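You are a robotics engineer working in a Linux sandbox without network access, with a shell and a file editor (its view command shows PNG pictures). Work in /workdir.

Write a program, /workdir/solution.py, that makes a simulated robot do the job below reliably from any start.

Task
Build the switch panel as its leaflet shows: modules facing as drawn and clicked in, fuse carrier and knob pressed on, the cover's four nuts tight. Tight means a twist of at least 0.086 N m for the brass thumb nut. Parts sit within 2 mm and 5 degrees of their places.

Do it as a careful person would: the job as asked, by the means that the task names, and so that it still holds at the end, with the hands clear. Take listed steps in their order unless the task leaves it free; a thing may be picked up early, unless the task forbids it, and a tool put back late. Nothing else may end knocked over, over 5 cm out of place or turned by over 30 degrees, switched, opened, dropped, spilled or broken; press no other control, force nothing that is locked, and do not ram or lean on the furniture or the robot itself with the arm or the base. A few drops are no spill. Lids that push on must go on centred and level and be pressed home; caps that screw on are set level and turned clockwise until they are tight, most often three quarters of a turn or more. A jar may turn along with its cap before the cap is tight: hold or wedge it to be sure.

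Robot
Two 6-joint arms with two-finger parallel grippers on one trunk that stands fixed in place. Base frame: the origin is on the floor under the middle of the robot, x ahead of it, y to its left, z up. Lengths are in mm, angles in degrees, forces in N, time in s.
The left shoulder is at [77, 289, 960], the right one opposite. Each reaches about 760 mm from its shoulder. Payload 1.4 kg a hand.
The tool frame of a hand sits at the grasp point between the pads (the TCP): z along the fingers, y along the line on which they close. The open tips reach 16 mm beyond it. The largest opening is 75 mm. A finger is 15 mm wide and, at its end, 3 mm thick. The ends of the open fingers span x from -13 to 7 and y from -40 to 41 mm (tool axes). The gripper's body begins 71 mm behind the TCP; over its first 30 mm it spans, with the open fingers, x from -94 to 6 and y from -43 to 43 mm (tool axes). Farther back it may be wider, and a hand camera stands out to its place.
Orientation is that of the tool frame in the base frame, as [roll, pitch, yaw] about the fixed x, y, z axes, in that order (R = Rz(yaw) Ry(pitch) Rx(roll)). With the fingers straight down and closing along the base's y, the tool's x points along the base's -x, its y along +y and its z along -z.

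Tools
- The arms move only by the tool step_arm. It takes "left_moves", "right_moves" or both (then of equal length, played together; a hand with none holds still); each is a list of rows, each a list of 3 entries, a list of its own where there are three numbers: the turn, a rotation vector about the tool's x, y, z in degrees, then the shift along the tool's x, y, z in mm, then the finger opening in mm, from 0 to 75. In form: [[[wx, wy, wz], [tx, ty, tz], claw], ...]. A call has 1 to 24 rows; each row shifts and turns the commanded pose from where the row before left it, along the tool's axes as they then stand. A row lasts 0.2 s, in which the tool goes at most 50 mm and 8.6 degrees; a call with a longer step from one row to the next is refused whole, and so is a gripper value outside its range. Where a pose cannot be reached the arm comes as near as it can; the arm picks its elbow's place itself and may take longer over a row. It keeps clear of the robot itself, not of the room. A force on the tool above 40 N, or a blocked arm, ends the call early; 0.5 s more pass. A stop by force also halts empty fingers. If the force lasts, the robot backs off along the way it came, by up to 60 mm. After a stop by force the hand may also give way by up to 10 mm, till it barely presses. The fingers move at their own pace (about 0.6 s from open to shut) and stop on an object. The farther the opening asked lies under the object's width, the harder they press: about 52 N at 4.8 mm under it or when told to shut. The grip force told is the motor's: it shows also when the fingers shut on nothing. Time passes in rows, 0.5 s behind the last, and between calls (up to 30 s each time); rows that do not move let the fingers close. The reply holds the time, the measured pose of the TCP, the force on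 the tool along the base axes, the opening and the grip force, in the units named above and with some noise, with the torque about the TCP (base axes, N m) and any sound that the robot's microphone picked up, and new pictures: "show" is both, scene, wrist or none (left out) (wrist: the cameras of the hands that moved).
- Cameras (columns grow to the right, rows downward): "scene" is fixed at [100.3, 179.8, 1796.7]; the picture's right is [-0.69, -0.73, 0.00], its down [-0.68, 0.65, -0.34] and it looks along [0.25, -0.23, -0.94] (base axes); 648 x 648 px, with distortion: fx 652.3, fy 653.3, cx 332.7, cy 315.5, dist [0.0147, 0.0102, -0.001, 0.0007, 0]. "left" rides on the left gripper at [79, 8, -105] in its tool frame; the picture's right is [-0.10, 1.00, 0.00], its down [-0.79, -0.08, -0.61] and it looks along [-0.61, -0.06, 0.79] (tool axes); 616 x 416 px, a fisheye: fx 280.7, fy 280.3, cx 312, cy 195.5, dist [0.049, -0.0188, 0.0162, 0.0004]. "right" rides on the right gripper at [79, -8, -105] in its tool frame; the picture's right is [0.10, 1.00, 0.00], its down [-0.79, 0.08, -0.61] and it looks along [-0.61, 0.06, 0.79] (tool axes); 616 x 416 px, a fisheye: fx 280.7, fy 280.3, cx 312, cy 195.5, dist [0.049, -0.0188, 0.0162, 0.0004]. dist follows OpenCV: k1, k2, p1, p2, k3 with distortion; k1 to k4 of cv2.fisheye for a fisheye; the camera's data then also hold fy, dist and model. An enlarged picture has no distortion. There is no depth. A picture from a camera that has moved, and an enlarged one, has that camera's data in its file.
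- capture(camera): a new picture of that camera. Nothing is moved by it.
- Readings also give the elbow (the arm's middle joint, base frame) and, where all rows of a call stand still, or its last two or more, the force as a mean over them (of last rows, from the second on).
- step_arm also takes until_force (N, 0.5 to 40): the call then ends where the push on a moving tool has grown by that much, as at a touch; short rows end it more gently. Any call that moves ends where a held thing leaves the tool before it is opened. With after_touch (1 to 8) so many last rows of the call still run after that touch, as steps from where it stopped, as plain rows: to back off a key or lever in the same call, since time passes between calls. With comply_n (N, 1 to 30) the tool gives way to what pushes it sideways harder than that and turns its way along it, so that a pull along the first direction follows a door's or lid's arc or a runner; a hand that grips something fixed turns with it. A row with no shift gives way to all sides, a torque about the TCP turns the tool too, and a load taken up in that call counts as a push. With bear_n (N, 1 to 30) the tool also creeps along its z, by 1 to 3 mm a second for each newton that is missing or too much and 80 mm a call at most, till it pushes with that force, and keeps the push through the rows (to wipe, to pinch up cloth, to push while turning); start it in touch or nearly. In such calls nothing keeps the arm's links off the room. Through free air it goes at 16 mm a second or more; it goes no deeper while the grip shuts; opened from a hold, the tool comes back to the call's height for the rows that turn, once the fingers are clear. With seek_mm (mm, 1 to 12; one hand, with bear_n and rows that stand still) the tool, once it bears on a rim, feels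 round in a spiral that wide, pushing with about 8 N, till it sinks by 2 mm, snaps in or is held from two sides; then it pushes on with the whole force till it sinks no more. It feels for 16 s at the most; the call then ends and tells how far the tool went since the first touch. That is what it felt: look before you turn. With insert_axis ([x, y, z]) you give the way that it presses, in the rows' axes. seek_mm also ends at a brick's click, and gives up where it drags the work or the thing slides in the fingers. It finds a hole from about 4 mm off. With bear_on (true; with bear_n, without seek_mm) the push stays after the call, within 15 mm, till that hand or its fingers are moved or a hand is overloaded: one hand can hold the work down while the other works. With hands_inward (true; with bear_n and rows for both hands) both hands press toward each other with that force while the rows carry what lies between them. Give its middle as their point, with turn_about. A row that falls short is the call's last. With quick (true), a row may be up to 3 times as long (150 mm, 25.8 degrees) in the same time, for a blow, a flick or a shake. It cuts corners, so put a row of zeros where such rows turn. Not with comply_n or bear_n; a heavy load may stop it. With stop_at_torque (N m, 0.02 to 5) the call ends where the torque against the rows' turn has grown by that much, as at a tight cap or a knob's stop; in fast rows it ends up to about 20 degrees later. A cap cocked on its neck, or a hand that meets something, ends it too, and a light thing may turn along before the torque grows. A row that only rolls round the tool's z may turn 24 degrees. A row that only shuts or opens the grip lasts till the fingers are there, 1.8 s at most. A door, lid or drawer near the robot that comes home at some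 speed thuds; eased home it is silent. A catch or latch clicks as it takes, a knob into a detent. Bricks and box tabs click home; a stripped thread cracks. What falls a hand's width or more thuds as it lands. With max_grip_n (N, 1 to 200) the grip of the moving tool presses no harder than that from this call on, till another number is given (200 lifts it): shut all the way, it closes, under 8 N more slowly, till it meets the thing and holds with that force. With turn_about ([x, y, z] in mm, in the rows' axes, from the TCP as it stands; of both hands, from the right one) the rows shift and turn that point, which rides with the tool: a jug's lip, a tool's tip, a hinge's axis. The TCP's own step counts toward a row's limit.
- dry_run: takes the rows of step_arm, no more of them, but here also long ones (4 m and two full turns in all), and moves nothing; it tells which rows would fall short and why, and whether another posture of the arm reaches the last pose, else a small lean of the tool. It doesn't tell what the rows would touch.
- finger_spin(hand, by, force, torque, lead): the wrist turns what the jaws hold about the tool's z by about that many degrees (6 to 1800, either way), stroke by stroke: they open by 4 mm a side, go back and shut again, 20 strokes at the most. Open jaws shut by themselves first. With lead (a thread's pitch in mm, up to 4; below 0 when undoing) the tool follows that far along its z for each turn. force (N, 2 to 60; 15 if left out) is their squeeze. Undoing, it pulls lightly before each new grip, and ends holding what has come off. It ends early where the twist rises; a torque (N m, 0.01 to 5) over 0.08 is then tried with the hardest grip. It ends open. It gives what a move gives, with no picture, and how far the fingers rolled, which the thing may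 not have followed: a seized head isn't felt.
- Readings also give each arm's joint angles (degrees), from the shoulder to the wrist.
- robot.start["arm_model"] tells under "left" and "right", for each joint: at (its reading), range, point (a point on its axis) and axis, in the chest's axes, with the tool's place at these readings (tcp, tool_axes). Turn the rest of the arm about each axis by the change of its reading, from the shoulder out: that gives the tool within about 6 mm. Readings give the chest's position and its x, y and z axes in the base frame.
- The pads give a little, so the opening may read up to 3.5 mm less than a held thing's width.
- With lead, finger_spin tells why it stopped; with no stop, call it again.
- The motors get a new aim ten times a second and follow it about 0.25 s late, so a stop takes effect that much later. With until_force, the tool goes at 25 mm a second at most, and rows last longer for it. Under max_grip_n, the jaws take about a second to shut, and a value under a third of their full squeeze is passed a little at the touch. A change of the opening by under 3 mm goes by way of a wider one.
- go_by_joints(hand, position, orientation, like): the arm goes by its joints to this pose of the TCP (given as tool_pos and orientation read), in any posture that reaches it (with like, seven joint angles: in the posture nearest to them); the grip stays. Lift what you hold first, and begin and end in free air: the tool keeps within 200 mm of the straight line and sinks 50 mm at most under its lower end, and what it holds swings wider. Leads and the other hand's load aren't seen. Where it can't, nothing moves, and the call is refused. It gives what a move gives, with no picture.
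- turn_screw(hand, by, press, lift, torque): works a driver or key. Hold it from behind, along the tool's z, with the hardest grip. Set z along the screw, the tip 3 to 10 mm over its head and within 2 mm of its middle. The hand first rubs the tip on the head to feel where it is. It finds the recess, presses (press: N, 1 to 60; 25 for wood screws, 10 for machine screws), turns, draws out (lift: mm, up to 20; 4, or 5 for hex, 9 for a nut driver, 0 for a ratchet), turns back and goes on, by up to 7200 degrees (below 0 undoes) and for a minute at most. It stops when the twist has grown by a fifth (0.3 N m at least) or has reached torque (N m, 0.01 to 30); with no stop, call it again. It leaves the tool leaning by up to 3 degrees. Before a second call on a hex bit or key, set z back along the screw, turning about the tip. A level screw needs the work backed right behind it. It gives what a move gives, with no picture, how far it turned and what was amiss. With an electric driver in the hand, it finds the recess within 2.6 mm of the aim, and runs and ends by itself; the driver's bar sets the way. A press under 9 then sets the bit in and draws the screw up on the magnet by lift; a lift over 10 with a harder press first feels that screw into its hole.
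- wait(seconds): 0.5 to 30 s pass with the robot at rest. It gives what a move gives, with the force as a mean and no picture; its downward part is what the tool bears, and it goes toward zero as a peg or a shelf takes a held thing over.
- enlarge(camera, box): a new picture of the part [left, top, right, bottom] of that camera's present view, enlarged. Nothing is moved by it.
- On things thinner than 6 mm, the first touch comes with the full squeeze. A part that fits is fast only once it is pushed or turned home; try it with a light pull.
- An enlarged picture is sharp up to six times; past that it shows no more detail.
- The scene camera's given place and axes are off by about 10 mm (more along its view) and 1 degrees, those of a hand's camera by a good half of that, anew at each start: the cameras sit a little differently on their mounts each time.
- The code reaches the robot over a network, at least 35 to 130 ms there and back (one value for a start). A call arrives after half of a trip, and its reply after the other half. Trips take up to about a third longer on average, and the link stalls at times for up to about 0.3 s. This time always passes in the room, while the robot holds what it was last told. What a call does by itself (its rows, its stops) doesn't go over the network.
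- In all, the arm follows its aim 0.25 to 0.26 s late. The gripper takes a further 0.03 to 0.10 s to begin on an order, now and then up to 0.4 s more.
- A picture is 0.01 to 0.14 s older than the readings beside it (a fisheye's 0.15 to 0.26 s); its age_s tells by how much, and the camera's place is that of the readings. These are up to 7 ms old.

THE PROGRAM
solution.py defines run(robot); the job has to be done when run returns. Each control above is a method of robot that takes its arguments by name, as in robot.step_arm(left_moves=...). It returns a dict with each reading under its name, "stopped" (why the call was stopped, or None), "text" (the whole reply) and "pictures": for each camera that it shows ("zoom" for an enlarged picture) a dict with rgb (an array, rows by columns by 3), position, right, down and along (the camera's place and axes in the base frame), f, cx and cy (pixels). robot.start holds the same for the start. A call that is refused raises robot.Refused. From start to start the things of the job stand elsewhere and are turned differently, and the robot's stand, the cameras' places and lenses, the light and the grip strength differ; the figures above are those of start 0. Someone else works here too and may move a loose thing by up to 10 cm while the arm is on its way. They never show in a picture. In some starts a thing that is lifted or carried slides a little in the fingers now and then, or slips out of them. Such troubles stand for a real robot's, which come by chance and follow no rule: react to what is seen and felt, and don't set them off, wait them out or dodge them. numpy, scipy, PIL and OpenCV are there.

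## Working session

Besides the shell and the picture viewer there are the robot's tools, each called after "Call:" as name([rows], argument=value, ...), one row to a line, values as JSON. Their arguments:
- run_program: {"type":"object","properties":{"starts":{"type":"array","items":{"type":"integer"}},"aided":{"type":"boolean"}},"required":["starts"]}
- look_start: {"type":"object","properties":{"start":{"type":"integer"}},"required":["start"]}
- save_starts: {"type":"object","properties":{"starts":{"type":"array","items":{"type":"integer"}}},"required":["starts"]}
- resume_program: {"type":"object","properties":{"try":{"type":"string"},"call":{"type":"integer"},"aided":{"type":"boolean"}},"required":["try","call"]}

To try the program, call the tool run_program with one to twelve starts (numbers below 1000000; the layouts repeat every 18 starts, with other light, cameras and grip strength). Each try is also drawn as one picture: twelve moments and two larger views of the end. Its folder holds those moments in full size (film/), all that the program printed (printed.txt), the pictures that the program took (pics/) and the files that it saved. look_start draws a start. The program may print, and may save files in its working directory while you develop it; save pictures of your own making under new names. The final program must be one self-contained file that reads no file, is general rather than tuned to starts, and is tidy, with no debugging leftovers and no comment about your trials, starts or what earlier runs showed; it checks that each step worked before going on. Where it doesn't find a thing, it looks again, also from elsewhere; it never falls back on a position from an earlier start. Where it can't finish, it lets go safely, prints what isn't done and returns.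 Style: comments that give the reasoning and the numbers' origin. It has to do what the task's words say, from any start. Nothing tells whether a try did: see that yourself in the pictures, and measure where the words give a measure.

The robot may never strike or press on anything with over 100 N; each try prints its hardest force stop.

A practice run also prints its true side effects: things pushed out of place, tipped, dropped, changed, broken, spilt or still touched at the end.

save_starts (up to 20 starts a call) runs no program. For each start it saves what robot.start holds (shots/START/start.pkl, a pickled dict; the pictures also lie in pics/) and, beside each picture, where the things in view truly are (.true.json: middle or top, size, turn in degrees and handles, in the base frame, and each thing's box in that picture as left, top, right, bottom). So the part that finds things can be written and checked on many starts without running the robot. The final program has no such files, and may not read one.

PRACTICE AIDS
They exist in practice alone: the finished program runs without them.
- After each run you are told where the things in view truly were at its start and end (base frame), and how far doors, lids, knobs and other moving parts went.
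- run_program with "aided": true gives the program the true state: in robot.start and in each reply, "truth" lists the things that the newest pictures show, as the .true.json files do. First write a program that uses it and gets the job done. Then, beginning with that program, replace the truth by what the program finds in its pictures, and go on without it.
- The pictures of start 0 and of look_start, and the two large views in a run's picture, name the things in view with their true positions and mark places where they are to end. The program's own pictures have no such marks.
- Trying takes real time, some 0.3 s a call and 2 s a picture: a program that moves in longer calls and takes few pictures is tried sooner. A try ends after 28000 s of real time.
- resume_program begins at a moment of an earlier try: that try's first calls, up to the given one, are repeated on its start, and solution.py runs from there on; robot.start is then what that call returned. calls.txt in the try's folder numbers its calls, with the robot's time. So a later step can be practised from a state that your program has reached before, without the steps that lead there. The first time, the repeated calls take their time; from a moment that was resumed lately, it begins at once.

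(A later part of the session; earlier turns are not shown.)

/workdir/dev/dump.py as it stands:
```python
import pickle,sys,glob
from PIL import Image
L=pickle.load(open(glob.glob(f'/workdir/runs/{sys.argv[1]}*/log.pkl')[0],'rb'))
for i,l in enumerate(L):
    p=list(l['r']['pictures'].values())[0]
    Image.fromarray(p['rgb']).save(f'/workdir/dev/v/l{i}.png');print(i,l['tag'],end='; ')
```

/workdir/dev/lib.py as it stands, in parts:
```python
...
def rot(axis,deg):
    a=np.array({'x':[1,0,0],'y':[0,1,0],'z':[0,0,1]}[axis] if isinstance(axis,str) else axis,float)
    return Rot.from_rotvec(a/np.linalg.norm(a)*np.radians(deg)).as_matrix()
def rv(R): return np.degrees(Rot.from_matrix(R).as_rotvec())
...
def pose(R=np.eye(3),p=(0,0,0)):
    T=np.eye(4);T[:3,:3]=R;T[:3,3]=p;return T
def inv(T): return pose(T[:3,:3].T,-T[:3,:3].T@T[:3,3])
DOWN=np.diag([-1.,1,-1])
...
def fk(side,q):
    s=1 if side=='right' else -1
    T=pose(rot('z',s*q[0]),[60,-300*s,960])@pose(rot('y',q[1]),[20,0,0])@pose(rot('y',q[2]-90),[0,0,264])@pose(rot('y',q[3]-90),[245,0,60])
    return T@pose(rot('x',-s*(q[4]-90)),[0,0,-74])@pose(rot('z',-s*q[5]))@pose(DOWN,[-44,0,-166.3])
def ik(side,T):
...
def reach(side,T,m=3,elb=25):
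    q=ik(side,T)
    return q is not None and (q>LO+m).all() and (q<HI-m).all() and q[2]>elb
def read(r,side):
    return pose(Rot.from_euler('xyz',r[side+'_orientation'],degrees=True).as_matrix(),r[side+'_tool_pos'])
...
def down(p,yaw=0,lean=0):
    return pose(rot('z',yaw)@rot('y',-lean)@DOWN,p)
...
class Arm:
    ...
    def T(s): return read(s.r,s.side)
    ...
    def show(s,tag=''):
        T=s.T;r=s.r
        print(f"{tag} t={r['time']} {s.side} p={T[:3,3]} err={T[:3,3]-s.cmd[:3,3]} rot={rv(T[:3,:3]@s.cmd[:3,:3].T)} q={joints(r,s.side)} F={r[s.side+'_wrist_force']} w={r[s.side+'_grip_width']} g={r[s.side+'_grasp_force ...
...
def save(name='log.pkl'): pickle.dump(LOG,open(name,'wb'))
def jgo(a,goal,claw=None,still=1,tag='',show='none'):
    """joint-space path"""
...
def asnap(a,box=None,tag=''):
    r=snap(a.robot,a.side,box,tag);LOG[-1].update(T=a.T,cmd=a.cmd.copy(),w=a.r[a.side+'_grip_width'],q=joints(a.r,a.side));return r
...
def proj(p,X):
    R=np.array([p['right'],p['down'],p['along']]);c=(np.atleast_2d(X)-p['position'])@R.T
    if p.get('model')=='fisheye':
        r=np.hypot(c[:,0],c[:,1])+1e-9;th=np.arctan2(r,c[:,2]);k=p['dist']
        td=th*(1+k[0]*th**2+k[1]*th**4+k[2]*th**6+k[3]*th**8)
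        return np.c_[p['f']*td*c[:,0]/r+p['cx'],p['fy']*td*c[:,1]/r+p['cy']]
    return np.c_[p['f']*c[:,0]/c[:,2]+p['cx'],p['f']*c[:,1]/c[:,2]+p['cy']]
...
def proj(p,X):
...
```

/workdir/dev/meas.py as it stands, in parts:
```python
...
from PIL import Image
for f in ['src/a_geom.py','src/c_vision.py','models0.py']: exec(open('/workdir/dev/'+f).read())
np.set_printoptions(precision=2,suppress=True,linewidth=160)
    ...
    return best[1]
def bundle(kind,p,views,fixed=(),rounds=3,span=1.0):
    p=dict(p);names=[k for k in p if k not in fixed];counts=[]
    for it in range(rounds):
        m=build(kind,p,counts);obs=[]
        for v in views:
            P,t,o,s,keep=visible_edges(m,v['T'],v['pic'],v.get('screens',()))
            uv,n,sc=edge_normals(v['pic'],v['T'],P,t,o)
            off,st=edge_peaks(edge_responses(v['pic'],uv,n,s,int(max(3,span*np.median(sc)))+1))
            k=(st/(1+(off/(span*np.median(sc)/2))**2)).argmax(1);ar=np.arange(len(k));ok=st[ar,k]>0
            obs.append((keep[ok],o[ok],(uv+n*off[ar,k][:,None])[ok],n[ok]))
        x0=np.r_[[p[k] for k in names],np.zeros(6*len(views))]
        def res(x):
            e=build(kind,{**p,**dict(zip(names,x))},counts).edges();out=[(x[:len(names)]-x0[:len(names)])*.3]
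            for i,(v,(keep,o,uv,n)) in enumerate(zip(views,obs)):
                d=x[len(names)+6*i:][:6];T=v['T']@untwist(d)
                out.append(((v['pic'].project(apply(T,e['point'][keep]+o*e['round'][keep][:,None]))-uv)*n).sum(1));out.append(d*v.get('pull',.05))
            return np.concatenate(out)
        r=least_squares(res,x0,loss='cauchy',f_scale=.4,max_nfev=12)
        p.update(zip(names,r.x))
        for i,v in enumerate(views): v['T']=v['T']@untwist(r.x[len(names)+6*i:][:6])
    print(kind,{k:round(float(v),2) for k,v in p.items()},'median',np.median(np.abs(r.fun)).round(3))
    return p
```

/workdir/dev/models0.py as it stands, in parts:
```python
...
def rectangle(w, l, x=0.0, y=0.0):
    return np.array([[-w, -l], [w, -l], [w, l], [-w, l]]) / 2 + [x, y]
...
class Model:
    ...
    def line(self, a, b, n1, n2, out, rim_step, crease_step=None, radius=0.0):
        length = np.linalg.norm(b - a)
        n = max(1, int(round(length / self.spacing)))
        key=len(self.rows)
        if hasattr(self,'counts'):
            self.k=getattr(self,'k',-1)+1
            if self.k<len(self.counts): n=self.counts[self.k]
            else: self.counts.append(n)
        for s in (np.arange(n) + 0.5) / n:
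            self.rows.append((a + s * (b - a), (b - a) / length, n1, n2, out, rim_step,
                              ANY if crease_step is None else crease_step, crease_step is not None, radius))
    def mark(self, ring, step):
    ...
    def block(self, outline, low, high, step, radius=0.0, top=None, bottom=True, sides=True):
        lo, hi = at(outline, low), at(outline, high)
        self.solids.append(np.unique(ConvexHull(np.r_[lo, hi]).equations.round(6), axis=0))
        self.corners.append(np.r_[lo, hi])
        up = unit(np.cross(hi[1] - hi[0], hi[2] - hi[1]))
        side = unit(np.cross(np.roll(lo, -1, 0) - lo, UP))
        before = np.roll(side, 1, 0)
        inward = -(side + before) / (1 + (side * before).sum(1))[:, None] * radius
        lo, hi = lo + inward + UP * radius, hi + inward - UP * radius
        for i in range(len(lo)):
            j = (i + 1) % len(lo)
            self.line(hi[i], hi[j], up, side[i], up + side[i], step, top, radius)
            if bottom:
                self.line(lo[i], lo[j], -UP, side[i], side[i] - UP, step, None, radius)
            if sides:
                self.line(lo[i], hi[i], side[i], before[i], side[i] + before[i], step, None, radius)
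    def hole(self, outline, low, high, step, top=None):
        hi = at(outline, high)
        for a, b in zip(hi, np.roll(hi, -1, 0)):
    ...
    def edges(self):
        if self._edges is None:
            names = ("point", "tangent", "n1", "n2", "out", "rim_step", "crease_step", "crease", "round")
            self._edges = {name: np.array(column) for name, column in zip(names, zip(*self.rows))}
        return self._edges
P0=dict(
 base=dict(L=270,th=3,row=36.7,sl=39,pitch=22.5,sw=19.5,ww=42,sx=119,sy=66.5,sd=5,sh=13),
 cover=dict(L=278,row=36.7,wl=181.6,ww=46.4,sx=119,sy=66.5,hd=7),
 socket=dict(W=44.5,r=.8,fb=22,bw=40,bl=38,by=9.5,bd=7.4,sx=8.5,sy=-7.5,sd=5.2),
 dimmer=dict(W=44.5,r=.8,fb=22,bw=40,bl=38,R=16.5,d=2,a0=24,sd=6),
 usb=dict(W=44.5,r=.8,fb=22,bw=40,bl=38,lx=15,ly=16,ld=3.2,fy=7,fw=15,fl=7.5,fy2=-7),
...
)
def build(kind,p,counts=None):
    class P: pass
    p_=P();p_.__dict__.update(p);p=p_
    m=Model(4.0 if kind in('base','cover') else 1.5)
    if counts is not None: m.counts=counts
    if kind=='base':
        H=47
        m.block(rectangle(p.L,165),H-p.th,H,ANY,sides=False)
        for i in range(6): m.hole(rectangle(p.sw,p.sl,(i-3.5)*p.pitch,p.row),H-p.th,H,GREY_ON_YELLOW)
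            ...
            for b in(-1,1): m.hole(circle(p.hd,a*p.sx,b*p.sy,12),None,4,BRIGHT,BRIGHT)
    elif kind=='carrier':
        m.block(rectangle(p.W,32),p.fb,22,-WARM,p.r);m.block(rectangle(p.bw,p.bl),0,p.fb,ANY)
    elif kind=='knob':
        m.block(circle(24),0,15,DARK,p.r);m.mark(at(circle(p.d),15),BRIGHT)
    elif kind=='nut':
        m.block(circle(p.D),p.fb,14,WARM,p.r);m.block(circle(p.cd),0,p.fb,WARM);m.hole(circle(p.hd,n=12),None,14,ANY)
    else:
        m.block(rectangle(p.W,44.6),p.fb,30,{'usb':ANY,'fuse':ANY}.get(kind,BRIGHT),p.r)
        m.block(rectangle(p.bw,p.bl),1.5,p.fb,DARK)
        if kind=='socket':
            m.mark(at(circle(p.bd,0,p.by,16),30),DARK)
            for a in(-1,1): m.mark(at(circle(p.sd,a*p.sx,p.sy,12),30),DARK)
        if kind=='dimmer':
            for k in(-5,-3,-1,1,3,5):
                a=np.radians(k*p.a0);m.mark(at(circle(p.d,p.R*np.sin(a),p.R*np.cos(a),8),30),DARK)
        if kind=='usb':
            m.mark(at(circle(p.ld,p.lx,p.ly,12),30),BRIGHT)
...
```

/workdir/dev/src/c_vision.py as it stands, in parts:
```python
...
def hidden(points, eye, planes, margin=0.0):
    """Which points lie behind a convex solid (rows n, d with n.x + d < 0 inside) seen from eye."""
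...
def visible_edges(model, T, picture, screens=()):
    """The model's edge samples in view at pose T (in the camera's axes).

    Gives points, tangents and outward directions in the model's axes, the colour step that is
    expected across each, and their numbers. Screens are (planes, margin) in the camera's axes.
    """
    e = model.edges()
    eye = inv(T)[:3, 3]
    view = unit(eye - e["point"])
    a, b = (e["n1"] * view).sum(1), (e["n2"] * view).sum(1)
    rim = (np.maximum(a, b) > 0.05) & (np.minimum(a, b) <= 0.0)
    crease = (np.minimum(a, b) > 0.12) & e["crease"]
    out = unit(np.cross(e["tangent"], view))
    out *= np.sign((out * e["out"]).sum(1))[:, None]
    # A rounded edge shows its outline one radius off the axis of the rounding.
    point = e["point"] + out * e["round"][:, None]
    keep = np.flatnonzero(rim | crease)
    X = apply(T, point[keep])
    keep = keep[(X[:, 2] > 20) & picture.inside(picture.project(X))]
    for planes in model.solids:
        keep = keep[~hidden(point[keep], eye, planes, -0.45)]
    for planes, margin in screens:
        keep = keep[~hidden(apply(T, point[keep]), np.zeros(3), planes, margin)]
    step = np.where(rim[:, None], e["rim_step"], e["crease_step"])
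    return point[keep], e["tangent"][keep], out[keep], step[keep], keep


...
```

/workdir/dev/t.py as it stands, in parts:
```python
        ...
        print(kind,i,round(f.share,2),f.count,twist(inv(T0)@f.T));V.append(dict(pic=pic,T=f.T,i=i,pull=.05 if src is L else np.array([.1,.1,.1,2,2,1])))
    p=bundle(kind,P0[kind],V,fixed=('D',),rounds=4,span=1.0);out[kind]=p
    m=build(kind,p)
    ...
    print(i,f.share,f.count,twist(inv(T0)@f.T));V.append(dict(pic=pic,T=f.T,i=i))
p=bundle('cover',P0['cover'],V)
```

View /workdir/dev/v/a.png

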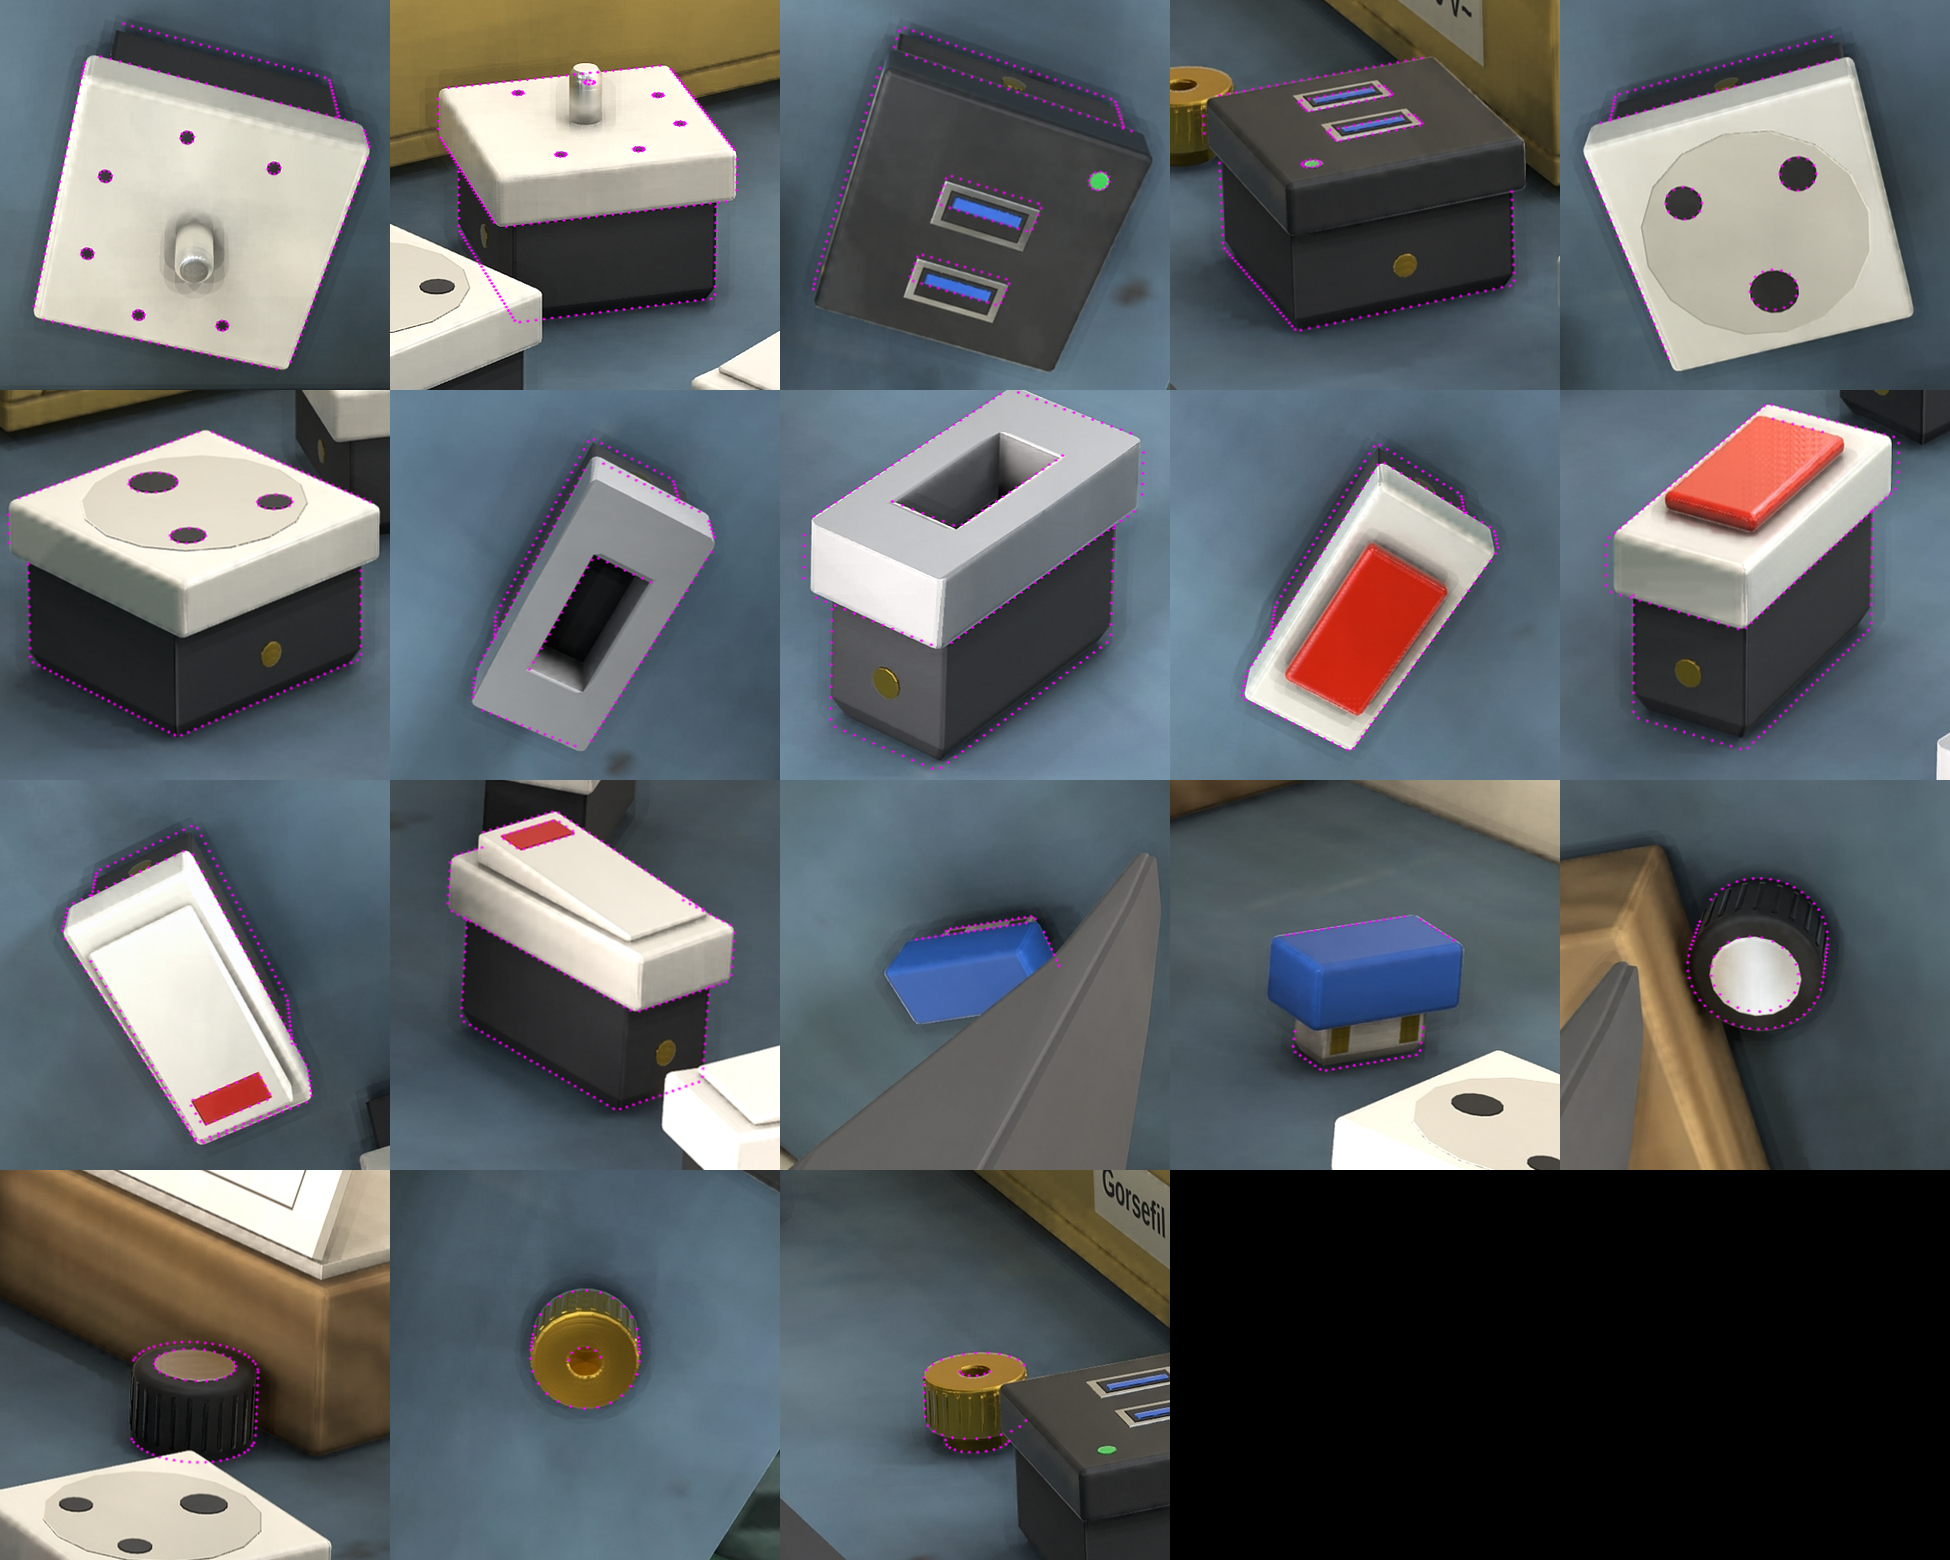

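```bash
cd /workdir/dev; python3 - <<'E'
s=open('src/c_vision.py').read()
s=s.replace("""    for planes in model.solids:
        keep = keep[~hidden(point[keep], eye, planes, -0.45)]
""","""    for k, planes in enumerate(model.solids):
        keep = keep[(e["solid"][keep] == k) | ~hidden(point[keep], eye, planes, -0.2)]
""")
open('src/c_vision.py','w').write(s)
s=open('models0.py').read()
s=s.replace("crease_step is not None, radius))","crease_step is not None, radius, getattr(self,'cur',-1)))")
s=s.replace('''"crease", "round")''','''"crease", "round", "solid")''')
s=s.replace("        self.corners.append(np.r_[lo, hi])\n","        self.corners.append(np.r_[lo, hi]);self.cur=len(self.solids)-1\n")
s=s.replace("                self.line(lo[i], hi[i], side[i], before[i], side[i] + before[i], step, None, radius)\n","                self.line(lo[i], hi[i], side[i], before[i], side[i] + before[i], step, None, radius)\n        self.cur=-1\n")
s=s.replace("rectangle(p.W,44.6)","rectangle(p.W,45)").replace("H=47","H=49").replace("1.5,p.fb,DARK","p.bz,p.fb,DARK")
s=s.replace("def build(","""for k in ['socket','dimmer','usb']: P0[k].update(W=44.2,fb=20,bw=40.5,bl=37.6,r=1,bz=2)
for k in ['fuse','lamp','rocker']: P0[k].update(W=21.7,fb=20,bw=18,bl=37.6,r=1,bz=2)
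P0['socket'].update(by=10.5,bd=8.2,sx=9.5,sy=-9.5,sd=6);P0['dimmer'].update(R=17.5);P0['usb'].update(fw=16,fl=7.5,fy=7,fy2=-7)
P0['fuse'].update(hw=11,hl=23.4,r=.5);P0['lamp'].update(lw=14,ll=26,lh=3,lr=1);P0['rocker'].update(k0=31.5,k1=35.3,mw=12,ml=5);P0['carrier'].update(fb=9,bw=10,bl=22.4,r=1.5)
P0['cover'].update(row=37,wl=181.6,ww=47.2,sy=66)
def build(""")
open('models0.py','w').write(s)
s=open('t.py').read()
s=s.replace("fixed=('D',),rounds=4,span=1.0","fixed=('D',),rounds=3,span=.6").replace("rounds=4","rounds=3").replace("bundle('cover',P0['cover'],V)","bundle('cover',P0['cover'],V,span=.7)")
open('t.py','w').write(s)
E
time python3 t.py | grep "{"
```

```text
dimmer {'W': 44.2, 'r': 1.26, 'fb': 19.93, 'bw': 40.89, 'bl': 37.67, 'R': 17.45, 'd': 2.14, 'a0': 24.0, 'sd': 6.0, 'bz': 0.85} median 0.054
usb {'W': 44.3, 'r': 1.34, 'fb': 19.73, 'bw': 40.39, 'bl': 38.58, 'lx': 15.17, 'ly': 15.7, 'ld': 3.39, 'fy': 7.32, 'fw': 16.24, 'fl': 7.72, 'fy2': -7.72, 'bz': 1.68} median 0.091
socket {'W': 44.21, 'r': 1.56, 'fb': 19.61, 'bw': 40.45, 'bl': 37.88, 'by': 10.48, 'bd': 8.26, 'sx': 9.46, 'sy': -9.44, 'sd': 5.97, 'bz': 1.08} median 0.072
fuse {'W': 21.67, 'r': 0.12, 'fb': 19.6, 'bw': 18.55, 'bl': 37.82, 'hw': 10.0, 'hl': 23.13, 'bz': 0.82} median 0.144
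lamp {'W': 21.63, 'r': 1.22, 'fb': 19.94, 'bw': 18.66, 'bl': 36.95, 'lw': 15.13, 'll': 26.85, 'lh': 4.28, 'lr': 3.86, 'bz': 0.83} median 0.101
rocker {'W': 21.8, 'r': 1.33, 'fb': 19.77, 'bw': 18.85, 'bl': 37.35, 'kw': 17.21, 'kl': 35.68, 'k0': 30.96, 'k1': 35.01, 'mw': 11.94, 'ml': 4.9, 'my': -13.03, 'bz': 1.02} median 0.109
carrier {'W': 16.39, 'r': 2.4, 'fb': 8.8, 'bw': 10.01, 'bl': 21.47} median 0.157
knob {'r': 1.06, 'd': 15.44} median 0.176
nut {'D': 19.0, 'r': 1.07, 'fb': 3.82, 'hd': 5.92, 'cd': 11.89} median 0.12
cover {'L': 277.05, 'row': 37.15, 'wl': 181.41, 'ww': 47.32, 'sx': 118.66, 'sy': 65.82, 'hd': 6.67} median 0.142
real	2m4.196s
user	2m18.093s
sys	0m2.476s
```

View /workdir/dev/v/a.png

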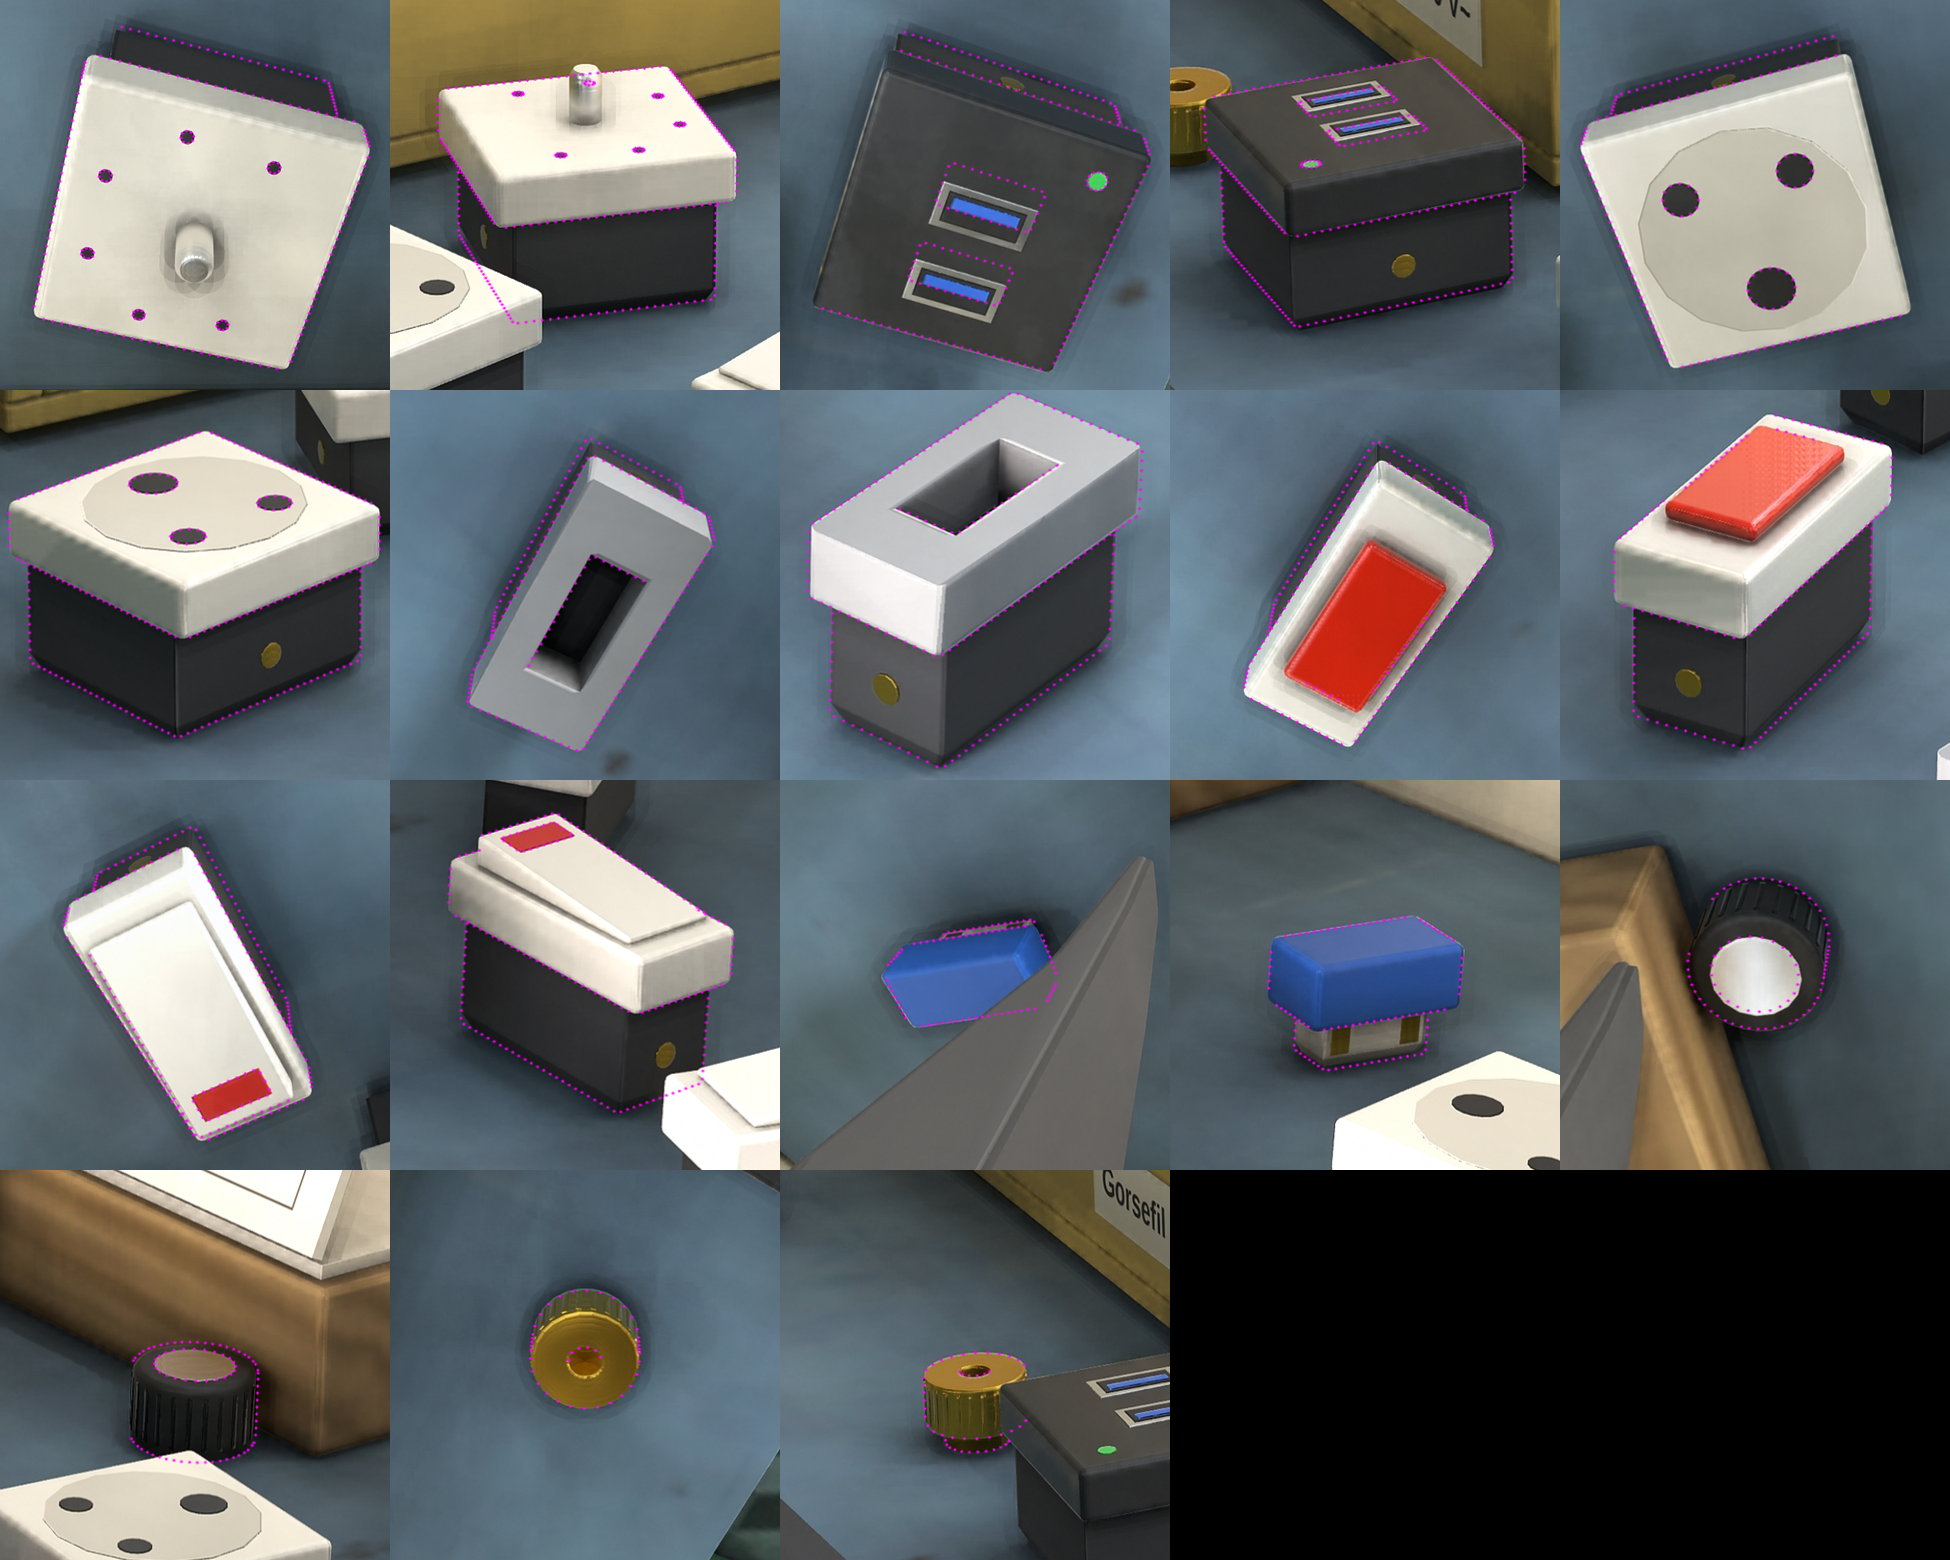

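```bash
cd /workdir
cat >> dev/lib.py <<'E'
def campic(a):
    p=dict(a.robot.start['pictures'][a.side]);T0=read(a.robot.start,a.side)
    C=a.T@inv(T0)@pose(np.array([p['right'],p['down'],p['along']]).T,p['position'])
    p.update(right=C[:3,0],down=C[:3,1],along=C[:3,2],position=C[:3,3]);return p
def zoom(a,X,size,tag):
    u=proj(campic(a),X)[0];h=size/2
    u=np.clip(u,[h,h],[616-h,416-h])
    asnap(a,[u[0]-h,u[1]-h,u[0]+h,u[1]+h],tag)
def qrows(a,qs,**kw):
    Ts=[a.cmd]+[fk(a.side,q) for q in qs]
    ds=[inv(Ts[k])@Ts[k+1] for k in range(len(qs))]
    rows=[[rv(d[:3,:3]).tolist(),d[:3,3].tolist(),float(a.claw)] for d in ds]
    a.r=a.robot.step_arm(**{a.side+'_moves':rows},**kw);a.cmd=Ts[-1]
    if a.r['stopped']: raise RuntimeError(a.r['stopped'])
E
cat > solution.py <<'E'
import sys,os,time
sys.path.insert(0,'/workdir/dev')
from lib import *
def run(robot):
    try: go(robot)
    finally: save()
def go(robot):
    R=Arm(robot,'right');L=Arm(robot,'left')
    B=[379,17,789];rng=np.random.default_rng(1)
    for a,o,s in((R,L,1),(L,R,-1)):
        jgo(o,down([280,300*s,960]))
        G=down([350,17-50*s,890],30*s,8)
        jgo(a,G)
        r=robot.go_by_joints(hand=a.side,position=G[:3,3].tolist(),orientation=Rot.from_matrix(G[:3,:3]).as_euler('xyz',degrees=True).tolist());a.r=r;a.show('gbj')
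        q=ik(a.side,G)
        if a is R:
          for j in range(6):
            for sg in(1,-1):
                d=np.zeros(6);d[j]=sg*4.5
                qrows(a,[q+d/2,q+d,q+d,q+d,q+d/2,q,q]);zoom(a,B,260,f'hyst{j}_{sg}');print(j,sg,ik(a.side,a.T)-q)
          for k in range(4):
            sg=rng.choice([-1,1],6)*4
            qrows(a,[q+sg/2,q+sg,q+sg,q+sg/2,q,q]);print('before',ik(a.side,a.T)-q)
            amp=np.array([1,1.6,1.6,1.6,1,2.])
            qrows(a,[q+amp*(-1)**i*(1-i/12) for i in range(12) for _ in range(1+k//2)]);qrows(a,[q]);print('after',ik(a.side,a.T)-q)
            zoom(a,B,260,f'dither{k}')
        n=0
        while n<22:
            G=pose(rot('z',s*rng.uniform(-10,120))@rot('y',rng.uniform(-25,10))@rot('x',rng.uniform(-15,15))@DOWN,[rng.uniform(280,410),17-s*rng.uniform(0,170),rng.uniform(870,940)])
            if not reach(a.side,G,4,30): continue
            n+=1;jgo(a,G,tag='rand');zoom(a,B,300,'rand')
        jgo(a,down([300,-200*s,930]))
E
```

```text
(no output)
```

Call:
run_program(starts=[13])

```text
start 13: the program crashed; ended at 31 s after 29 calls; force stops 0; side effects: none; picture: runs/008_start13/film.png
truly, at the start (base frame, mm): yellow switch panel base middle [379.0, 17.0, 770.0], turned -89.0 degrees; brown cover plate middle [432.0, 364.0, 754.0], turned -2.0 degrees; grey fuse base middle [603.0, -264.0, 755.0], turned -173.0 degrees; red pilot lamp module middle [339.0, -420.0, 756.0], turned -118.0 degrees; rocker switch middle [570.0, -394.0, 758.0], turned -83.0 degrees; rocker switch middle [500.0, -324.0, 758.0], turned -86.0 degrees; rocker switch middle [485.0, -234.0, 758.0], turned -157.0 degrees; rocker switch middle [458.0, -367.0, 758.0], turned -101.0 degrees; dimmer module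 middle [333.0, -181.0, 760.0], turned -100.0 degrees; black usb module middle [275.0, -282.0, 755.0], turned -87.0 degrees; three-pin socket module middle [251.0, -210.0, 755.0], turned -3.0 degrees; three-pin socket module middle [295.0, -347.0, 755.0], turned -10.0 degrees; three-pin socket module middle [249.0, -122.0, 755.0], turned -85.0 degrees; blue fuse carrier middle [396.0, -181.0, 751.0], turned -121.0 degrees; black dimmer knob middle [340.0, -253.0, 747.0], turned -159.0 degrees; brass thumb nut middle [247.0, 39.0, 747.0], turned -12.0 degrees
truly, at the end (base frame, mm): yellow switch panel base middle [379.0, 17.0, 770.0], turned -89.0 degrees; brown cover plate middle [432.0, 364.0, 754.0], turned -2.0 degrees; grey fuse base middle [603.0, -264.0, 755.0], turned -173.0 degrees; red pilot lamp module middle [339.0, -420.0, 756.0], turned -118.0 degrees; rocker switch middle [570.0, -394.0, 758.0], turned -83.0 degrees; rocker switch middle [500.0, -324.0, 758.0], turned -86.0 degrees; rocker switch middle [485.0, -234.0, 758.0], turned -157.0 degrees; rocker switch middle [458.0, -367.0, 758.0], turned -101.0 degrees; dimmer module middle [333.0, -181.0, 760.0], turned -100.0 degrees; black usb module middle [275.0, -282.0, 755.0], turned -87.0 degrees; three-pin socket module middle [251.0, -210.0, 755.0], turned -3.0 degrees; three-pin socket module middle [295.0, -347.0, 755.0], turned -10.0 degrees; three-pin socket module middle [249.0, -122.0, 755.0], turned -85.0 degrees; blue fuse carrier middle [396.0, -181.0, 751.0], turned -121.0 degrees; black dimmer knob middle [340.0, -253.0, 747.0], turned -159.0 degrees; brass thumb nut middle [247.0, 39.0, 747.0], turned -12.0 degrees
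 t=2.7 left p=[280.7 299.6 960.3] err=[ 0.7 -0.4  0.3] rot=[0.4 0.4 0.5] q=[  0.3  -1.1 110.2  71.3  90.4   0.8] F=[2.3, -0.6, 0.4] w=74.9 g=0.0 None
 t=4.7 right p=[342.9 -36.  893.7] err=[-7.1 -3.   3.7] rot=[ 0.22  0.82 -0.62] q=[42.1 29.9 85.5 57.3 91.1 12.7] F=[-2.2, -1.4, -1.1] w=75.0 g=0.1 None
gbj t=5.4 right p=[344.7 -34.7 893.8] err=[-5.3 -1.7  3.8] rot=[ 0.28  0.51 -0.63] q=[42.1 30.2 85.1 57.1 91.2 12.7] F=[-3.3, -1.9, -0.9] w=75.0 g=0.1 None
0 1 [-0.08 -0.84  0.29  0.08 -0.26  0.3 ]
0 -1 [-0.15 -0.76  0.03  0.07 -0.22  0.32]
1 1 [-0.19  1.41  0.01  0.14 -0.31  0.25]
1 -1 [-0.11 -1.11  0.06 -0.12 -0.2   0.35]
2 1 [-0.22 -1.07  1.3  -0.18 -0.28  0.28]
2 -1 [-0.19 -0.96 -0.8  -0.04 -0.28  0.25]
3 1 [-0.12 -0.88 -0.59  0.91 -0.25  0.26]
3 -1 [-0.06 -0.85 -0.54 -0.07 -0.15  0.29]
4 1 [-0.05 -0.77 -0.64  0.06  0.85  0.3 ]
4 -1 [-0.02 -0.79 -0.56  0.02 -0.48  0.33]
5 1 [-0.09 -0.8  -0.5  -0.02 -0.41  0.76]
5 -1 [-0.15 -0.82 -0.41 -0.07 -0.39 -0.97]
before [ 0.03  0.99  0.68  0.69 -0.44 -0.41]
Traceback (most recent call last):
  File "solution.py", line 5, in run
    try: go(robot)
         ~~^^^^^^^
  File "solution.py", line 25, in go
    qrows(a,[q+amp*(-1)**i*(1-i/12) for i in range(12) for _ in range(1+k//2)]);qrows(a,[q]);print('after',ik(a.side,a.T)-q)
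    ~~~~~^^^^^^^^^^^^^^^^^^^^^^^^^^^^^^^^^^^^^^^^^^^^^^^^^^^^^^^^^^^^^^^^^^^^^^
  File "/workdir/dev/lib.py", line 127, in qrows
    a.r=a.robot.step_arm(**{a.side+'_moves':rows},**kw);a.cmd=Ts[-1]
        ~~~~~~~~~~~~~~~~^^^^^^^^^^^^^^^^^^^^^^^^^^^^^^^
Refused: row 2 steps farther than a row can; nothing moved
```

```bash
cd /workdir; head -24 runs/008_start13/printed.txt | cut -c1-200
```

```text
 t=2.7 left p=[280.7 299.6 960.3] err=[ 0.7 -0.4  0.3] rot=[0.4 0.4 0.5] q=[  0.3  -1.1 110.2  71.3  90.4   0.8] F=[2.3, -0.6, 0.4] w=74.9 g=0.0 None
 t=4.7 right p=[342.9 -36.  893.7] err=[-7.1 -3.   3.7] rot=[ 0.22  0.82 -0.62] q=[42.1 29.9 85.5 57.3 91.1 12.7] F=[-2.2, -1.4, -1.1] w=75.0 g=0.1 None
gbj t=5.4 right p=[344.7 -34.7 893.8] err=[-5.3 -1.7  3.8] rot=[ 0.28  0.51 -0.63] q=[42.1 30.2 85.1 57.1 91.2 12.7] F=[-3.3, -1.9, -0.9] w=75.0 g=0.1 None
0 1 [-0.08 -0.84  0.29  0.08 -0.26  0.3 ]
0 -1 [-0.15 -0.76  0.03  0.07 -0.22  0.32]
1 1 [-0.19  1.41  0.01  0.14 -0.31  0.25]
1 -1 [-0.11 -1.11  0.06 -0.12 -0.2   0.35]
2 1 [-0.22 -1.07  1.3  -0.18 -0.28  0.28]
2 -1 [-0.19 -0.96 -0.8  -0.04 -0.28  0.25]
3 1 [-0.12 -0.88 -0.59  0.91 -0.25  0.26]
3 -1 [-0.06 -0.85 -0.54 -0.07 -0.15  0.29]
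4 1 [-0.05 -0.77 -0.64  0.06  0.85  0.3 ]
4 -1 [-0.02 -0.79 -0.56  0.02 -0.48  0.33]
5 1 [-0.09 -0.8  -0.5  -0.02 -0.41  0.76]
5 -1 [-0.15 -0.82 -0.41 -0.07 -0.39 -0.97]
before [ 0.03  0.99  0.68  0.69 -0.44 -0.41]
Traceback (most recent call last):
  File "solution.py", line 5, in run
    try: go(robot)
         ~~^^^^^^^
```

```bash
cd /workdir; python3 - <<'E'
s=open('solution.py').read()
s=s.replace("amp=np.array([1,1.6,1.6,1.6,1,2.])","amp=np.array([.6,1.6,-1.5,.8,1,1.3])")
s=s.replace("""            qrows(a,[q+amp*(-1)**i*(1-i/12) for i in range(12) for _ in range(1+k//2)]);qrows(a,[q]);print('after',ik(a.side,a.T)-q)""","""            qrows(a,[q+amp*(-1)**i*(1-i/12) for i in range(12) for _ in range(1+k//2)]);qrows(a,[q]);print('after',ik(a.side,a.T)-q)""")
open('solution.py','w').write(s)
E
```

```text
(no output)
```

Call:
run_program(starts=[13], aided=true)

```text
start 13: the program ran to its end; ended at 172 s after 136 calls; force stops 0; side effects: none; picture: runs/009_start13/film.png
truly, at the start (base frame, mm): yellow switch panel base middle [379.0, 17.0, 770.0], turned -89.0 degrees; brown cover plate middle [432.0, 364.0, 754.0], turned -2.0 degrees; grey fuse base middle [603.0, -264.0, 755.0], turned -173.0 degrees; red pilot lamp module middle [339.0, -420.0, 756.0], turned -118.0 degrees; rocker switch middle [570.0, -394.0, 758.0], turned -83.0 degrees; rocker switch middle [500.0, -324.0, 758.0], turned -86.0 degrees; rocker switch middle [485.0, -234.0, 758.0], turned -157.0 degrees; rocker switch middle [458.0, -367.0, 758.0], turned -101.0 degrees; dimmer module middle [333.0, -181.0, 760.0], turned -100.0 degrees; black usb module middle [275.0, -282.0, 755.0], turned -87.0 degrees; three-pin socket module middle [251.0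, -210.0, 755.0], turned -3.0 degrees; three-pin socket module middle [295.0, -347.0, 755.0], turned -10.0 degrees; three-pin socket module middle [249.0, -122.0, 755.0], turned -85.0 degrees; blue fuse carrier middle [396.0, -181.0, 751.0], turned -121.0 degrees; black dimmer knob middle [340.0, -253.0, 747.0], turned -159.0 degrees; brass thumb nut middle [247.0, 39.0, 747.0], turned -12.0 degrees
truly, at the end (base frame, mm): yellow switch panel base middle [379.0, 17.0, 770.0], turned -89.0 degrees; brown cover plate middle [432.0, 364.0, 754.0], turned -2.0 degrees; grey fuse base middle [603.0, -264.0, 755.0], turned -173.0 degrees; red pilot lamp module middle [339.0, -420.0, 756.0], turned -118.0 degrees; rocker switch middle [570.0, -394.0, 758.0], turned -83.0 degrees; rocker switch middle [500.0, -324.0, 758.0], turned -86.0 degrees; rocker switch middle [485.0, -234.0, 758.0], turned -157.0 degrees; rocker switch middle [458.0, -367.0, 758.0], turned -101.0 degrees; dimmer module middle [333.0, -181.0, 760.0], turned -100.0 degrees; black usb module middle [275.0, -282.0, 755.0], turned -87.0 degrees; three-pin socket module middle [251.0, -210.0, 755.0], turned -3.0 degrees; three-pin socket module middle [295.0, -347.0, 755.0], turned -10.0 degrees; three-pin socket module middle [249.0, -122.0, 755.0], turned -85.0 degrees; blue fuse carrier middle [396.0, -181.0, 751.0], turned -121.0 degrees; black dimmer knob middle [340.0, -253.0, 747.0], turned -159.0 degrees; brass thumb nut middle [247.0, 39.0, 747.0], turned -12.0 degrees
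1.2 83.  68.2 75.5 -5.9] F=[-3.4, 1.7, -0.6] w=74.9 g=0.1 None
rand t=133.2 left p=[329.  148.7 910.4] err=[-1.41 -2.88 -1.96] rot=[-0.08  1.33 -1.28] q=[ 30.4   5.8 113.7  46.4  97.5  21.8] F=[2.5, -1.1, 0.3] w=74.9 g=0.1 None
rand t=136.6 left p=[323.1 149.7 893.1] err=[ 5.71 -0.37  5.51] rot=[-1.06 -1.57  1.16] q=[ 38.3   9.9 114.2  51.7  92.1 -62.5] F=[0.4, 1.4, 0.2] w=74.9 g=0.0 None
rand t=140.1 left p=[379.5 107.5 917.1] err=[-1.11  0.53  4.29] rot=[-0.11 -1.1  -1.31] q=[27.1 40.1 66.5 80.7 87.7 25.8] F=[-5.6, 1.9, -0.2] w=74.9 g=0.0 None
rand t=141.7 left p=[351.9  41.6 933.7] err=[-2.27 -2.35 -2.94] rot=[ 0.19  1.69 -0.89] q=[ 43.7  26.3  81.6  65.  106.3  48.2] F=[1.9, -3.5, 1.0] w=74.9 g=0.1 None
rand t=143.3 left p=[376.6  64.2 887.8] err=[3.34 0.23 8.41] rot=[ 0.19 -1.11  0.92] q=[31.5 27.6 91.2 49.8 83.5 22.2] F=[-0.2, -0.5, 1.6] w=74.9 g=0.0 None
rand t=144.7 left p=[349.   94.2 935.6] err=[-0.81  0.52 -1.41] rot=[-0.02  0.98 -0.81] q=[ 32.8   8.4 105.9  45.8  92.9  34.1] F=[2.4, -1.7, 1.2] w=74.9 g=0.0 None
rand t=148.6 left p=[394.2 172.7 879.6] err=[ 4.35 -3.89  8.02] rot=[-0.77 -1.79  0.54] q=[ 29.6  17.  109.3  47.   93.6 -84.2] F=[-0.4, 0.6, 0.7] w=74.9 g=0.1 None
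rand t=152.4 left p=[355.   67.  888.9] err=[-2.94  5.74  0.4 ] rot=[ 1.    0.3  -0.14] q=[ 33.3  19.5 102.7  42.   85.5  27. ] F=[-1.8, 3.0, -1.3] w=74.9 g=0.0 None
rand t=154.0 left p=[362.1 120.6 868.6] err=[-2.49  0.49 -3.78] rot=[-0.11  1.49  0.89] q=[ 34.1  14.2 114.8  31.7  99.1   7.4] F=[2.5, -1.3, 0.1] w=74.9 g=0.1 None
rand t=155.8 left p=[331.1  22.8 877.9] err=[0.96 2.43 2.17] rot=[ 0.08 -0.91  0.85] q=[41.9 37.3 78.6 63.1 80.3 -3.2] F=[-3.3, 2.4, -0.6] w=74.9 g=0.0 None
rand t=157.6 left p=[393.4  69.4 863.2] err=[-1.59 -1.43 -8.3 ] rot=[ 0.51  1.82 -0.88] q=[33.5 34.4 85.6 51.4 91.  14.4] F=[3.1, -2.5, -1.0] w=74.9 g=0.1 None
rand t=160.8 left p=[401.2 146.7 884.6] err=[-4.01  1.63 -9.05] rot=[1.48 1.12 0.48] q=[ 20.   35.   80.7  73.3  66.3 -80.8] F=[-1.3, -0.1, -0.9] w=74.9 g=0.0 None
rand t=164.3 left p=[393.2  89.3 867.5] err=[-0.48  1.11 -8.24] rot=[ 0.13  1.56 -0.83] q=[29.6 29.2 92.9 46.9 89.1 21.2] F=[3.5, -1.7, -0.7] w=74.9 g=0.1 None
rand t=167.9 left p=[298.6  96.  870.5] err=[ 3.89 -0.21 -5.95] rot=[ 0.49 -0.18  0.98] q=[ 44.   25.8  98.7  64.8  82.8 -66.3] F=[3.2, -2.9, -1.1] w=74.9 g=0.1 None
 t=171.8 left p=[302.3 197.  928.1] err=[ 2.3 -3.  -1.9] rot=[-0.39  0.6  -1.1 ] q=[ 19.6   8.6 107.3  64.5  89.4  18.6] F=[2.4, -1.1, 1.0] w=74.9 g=0.0 None
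```

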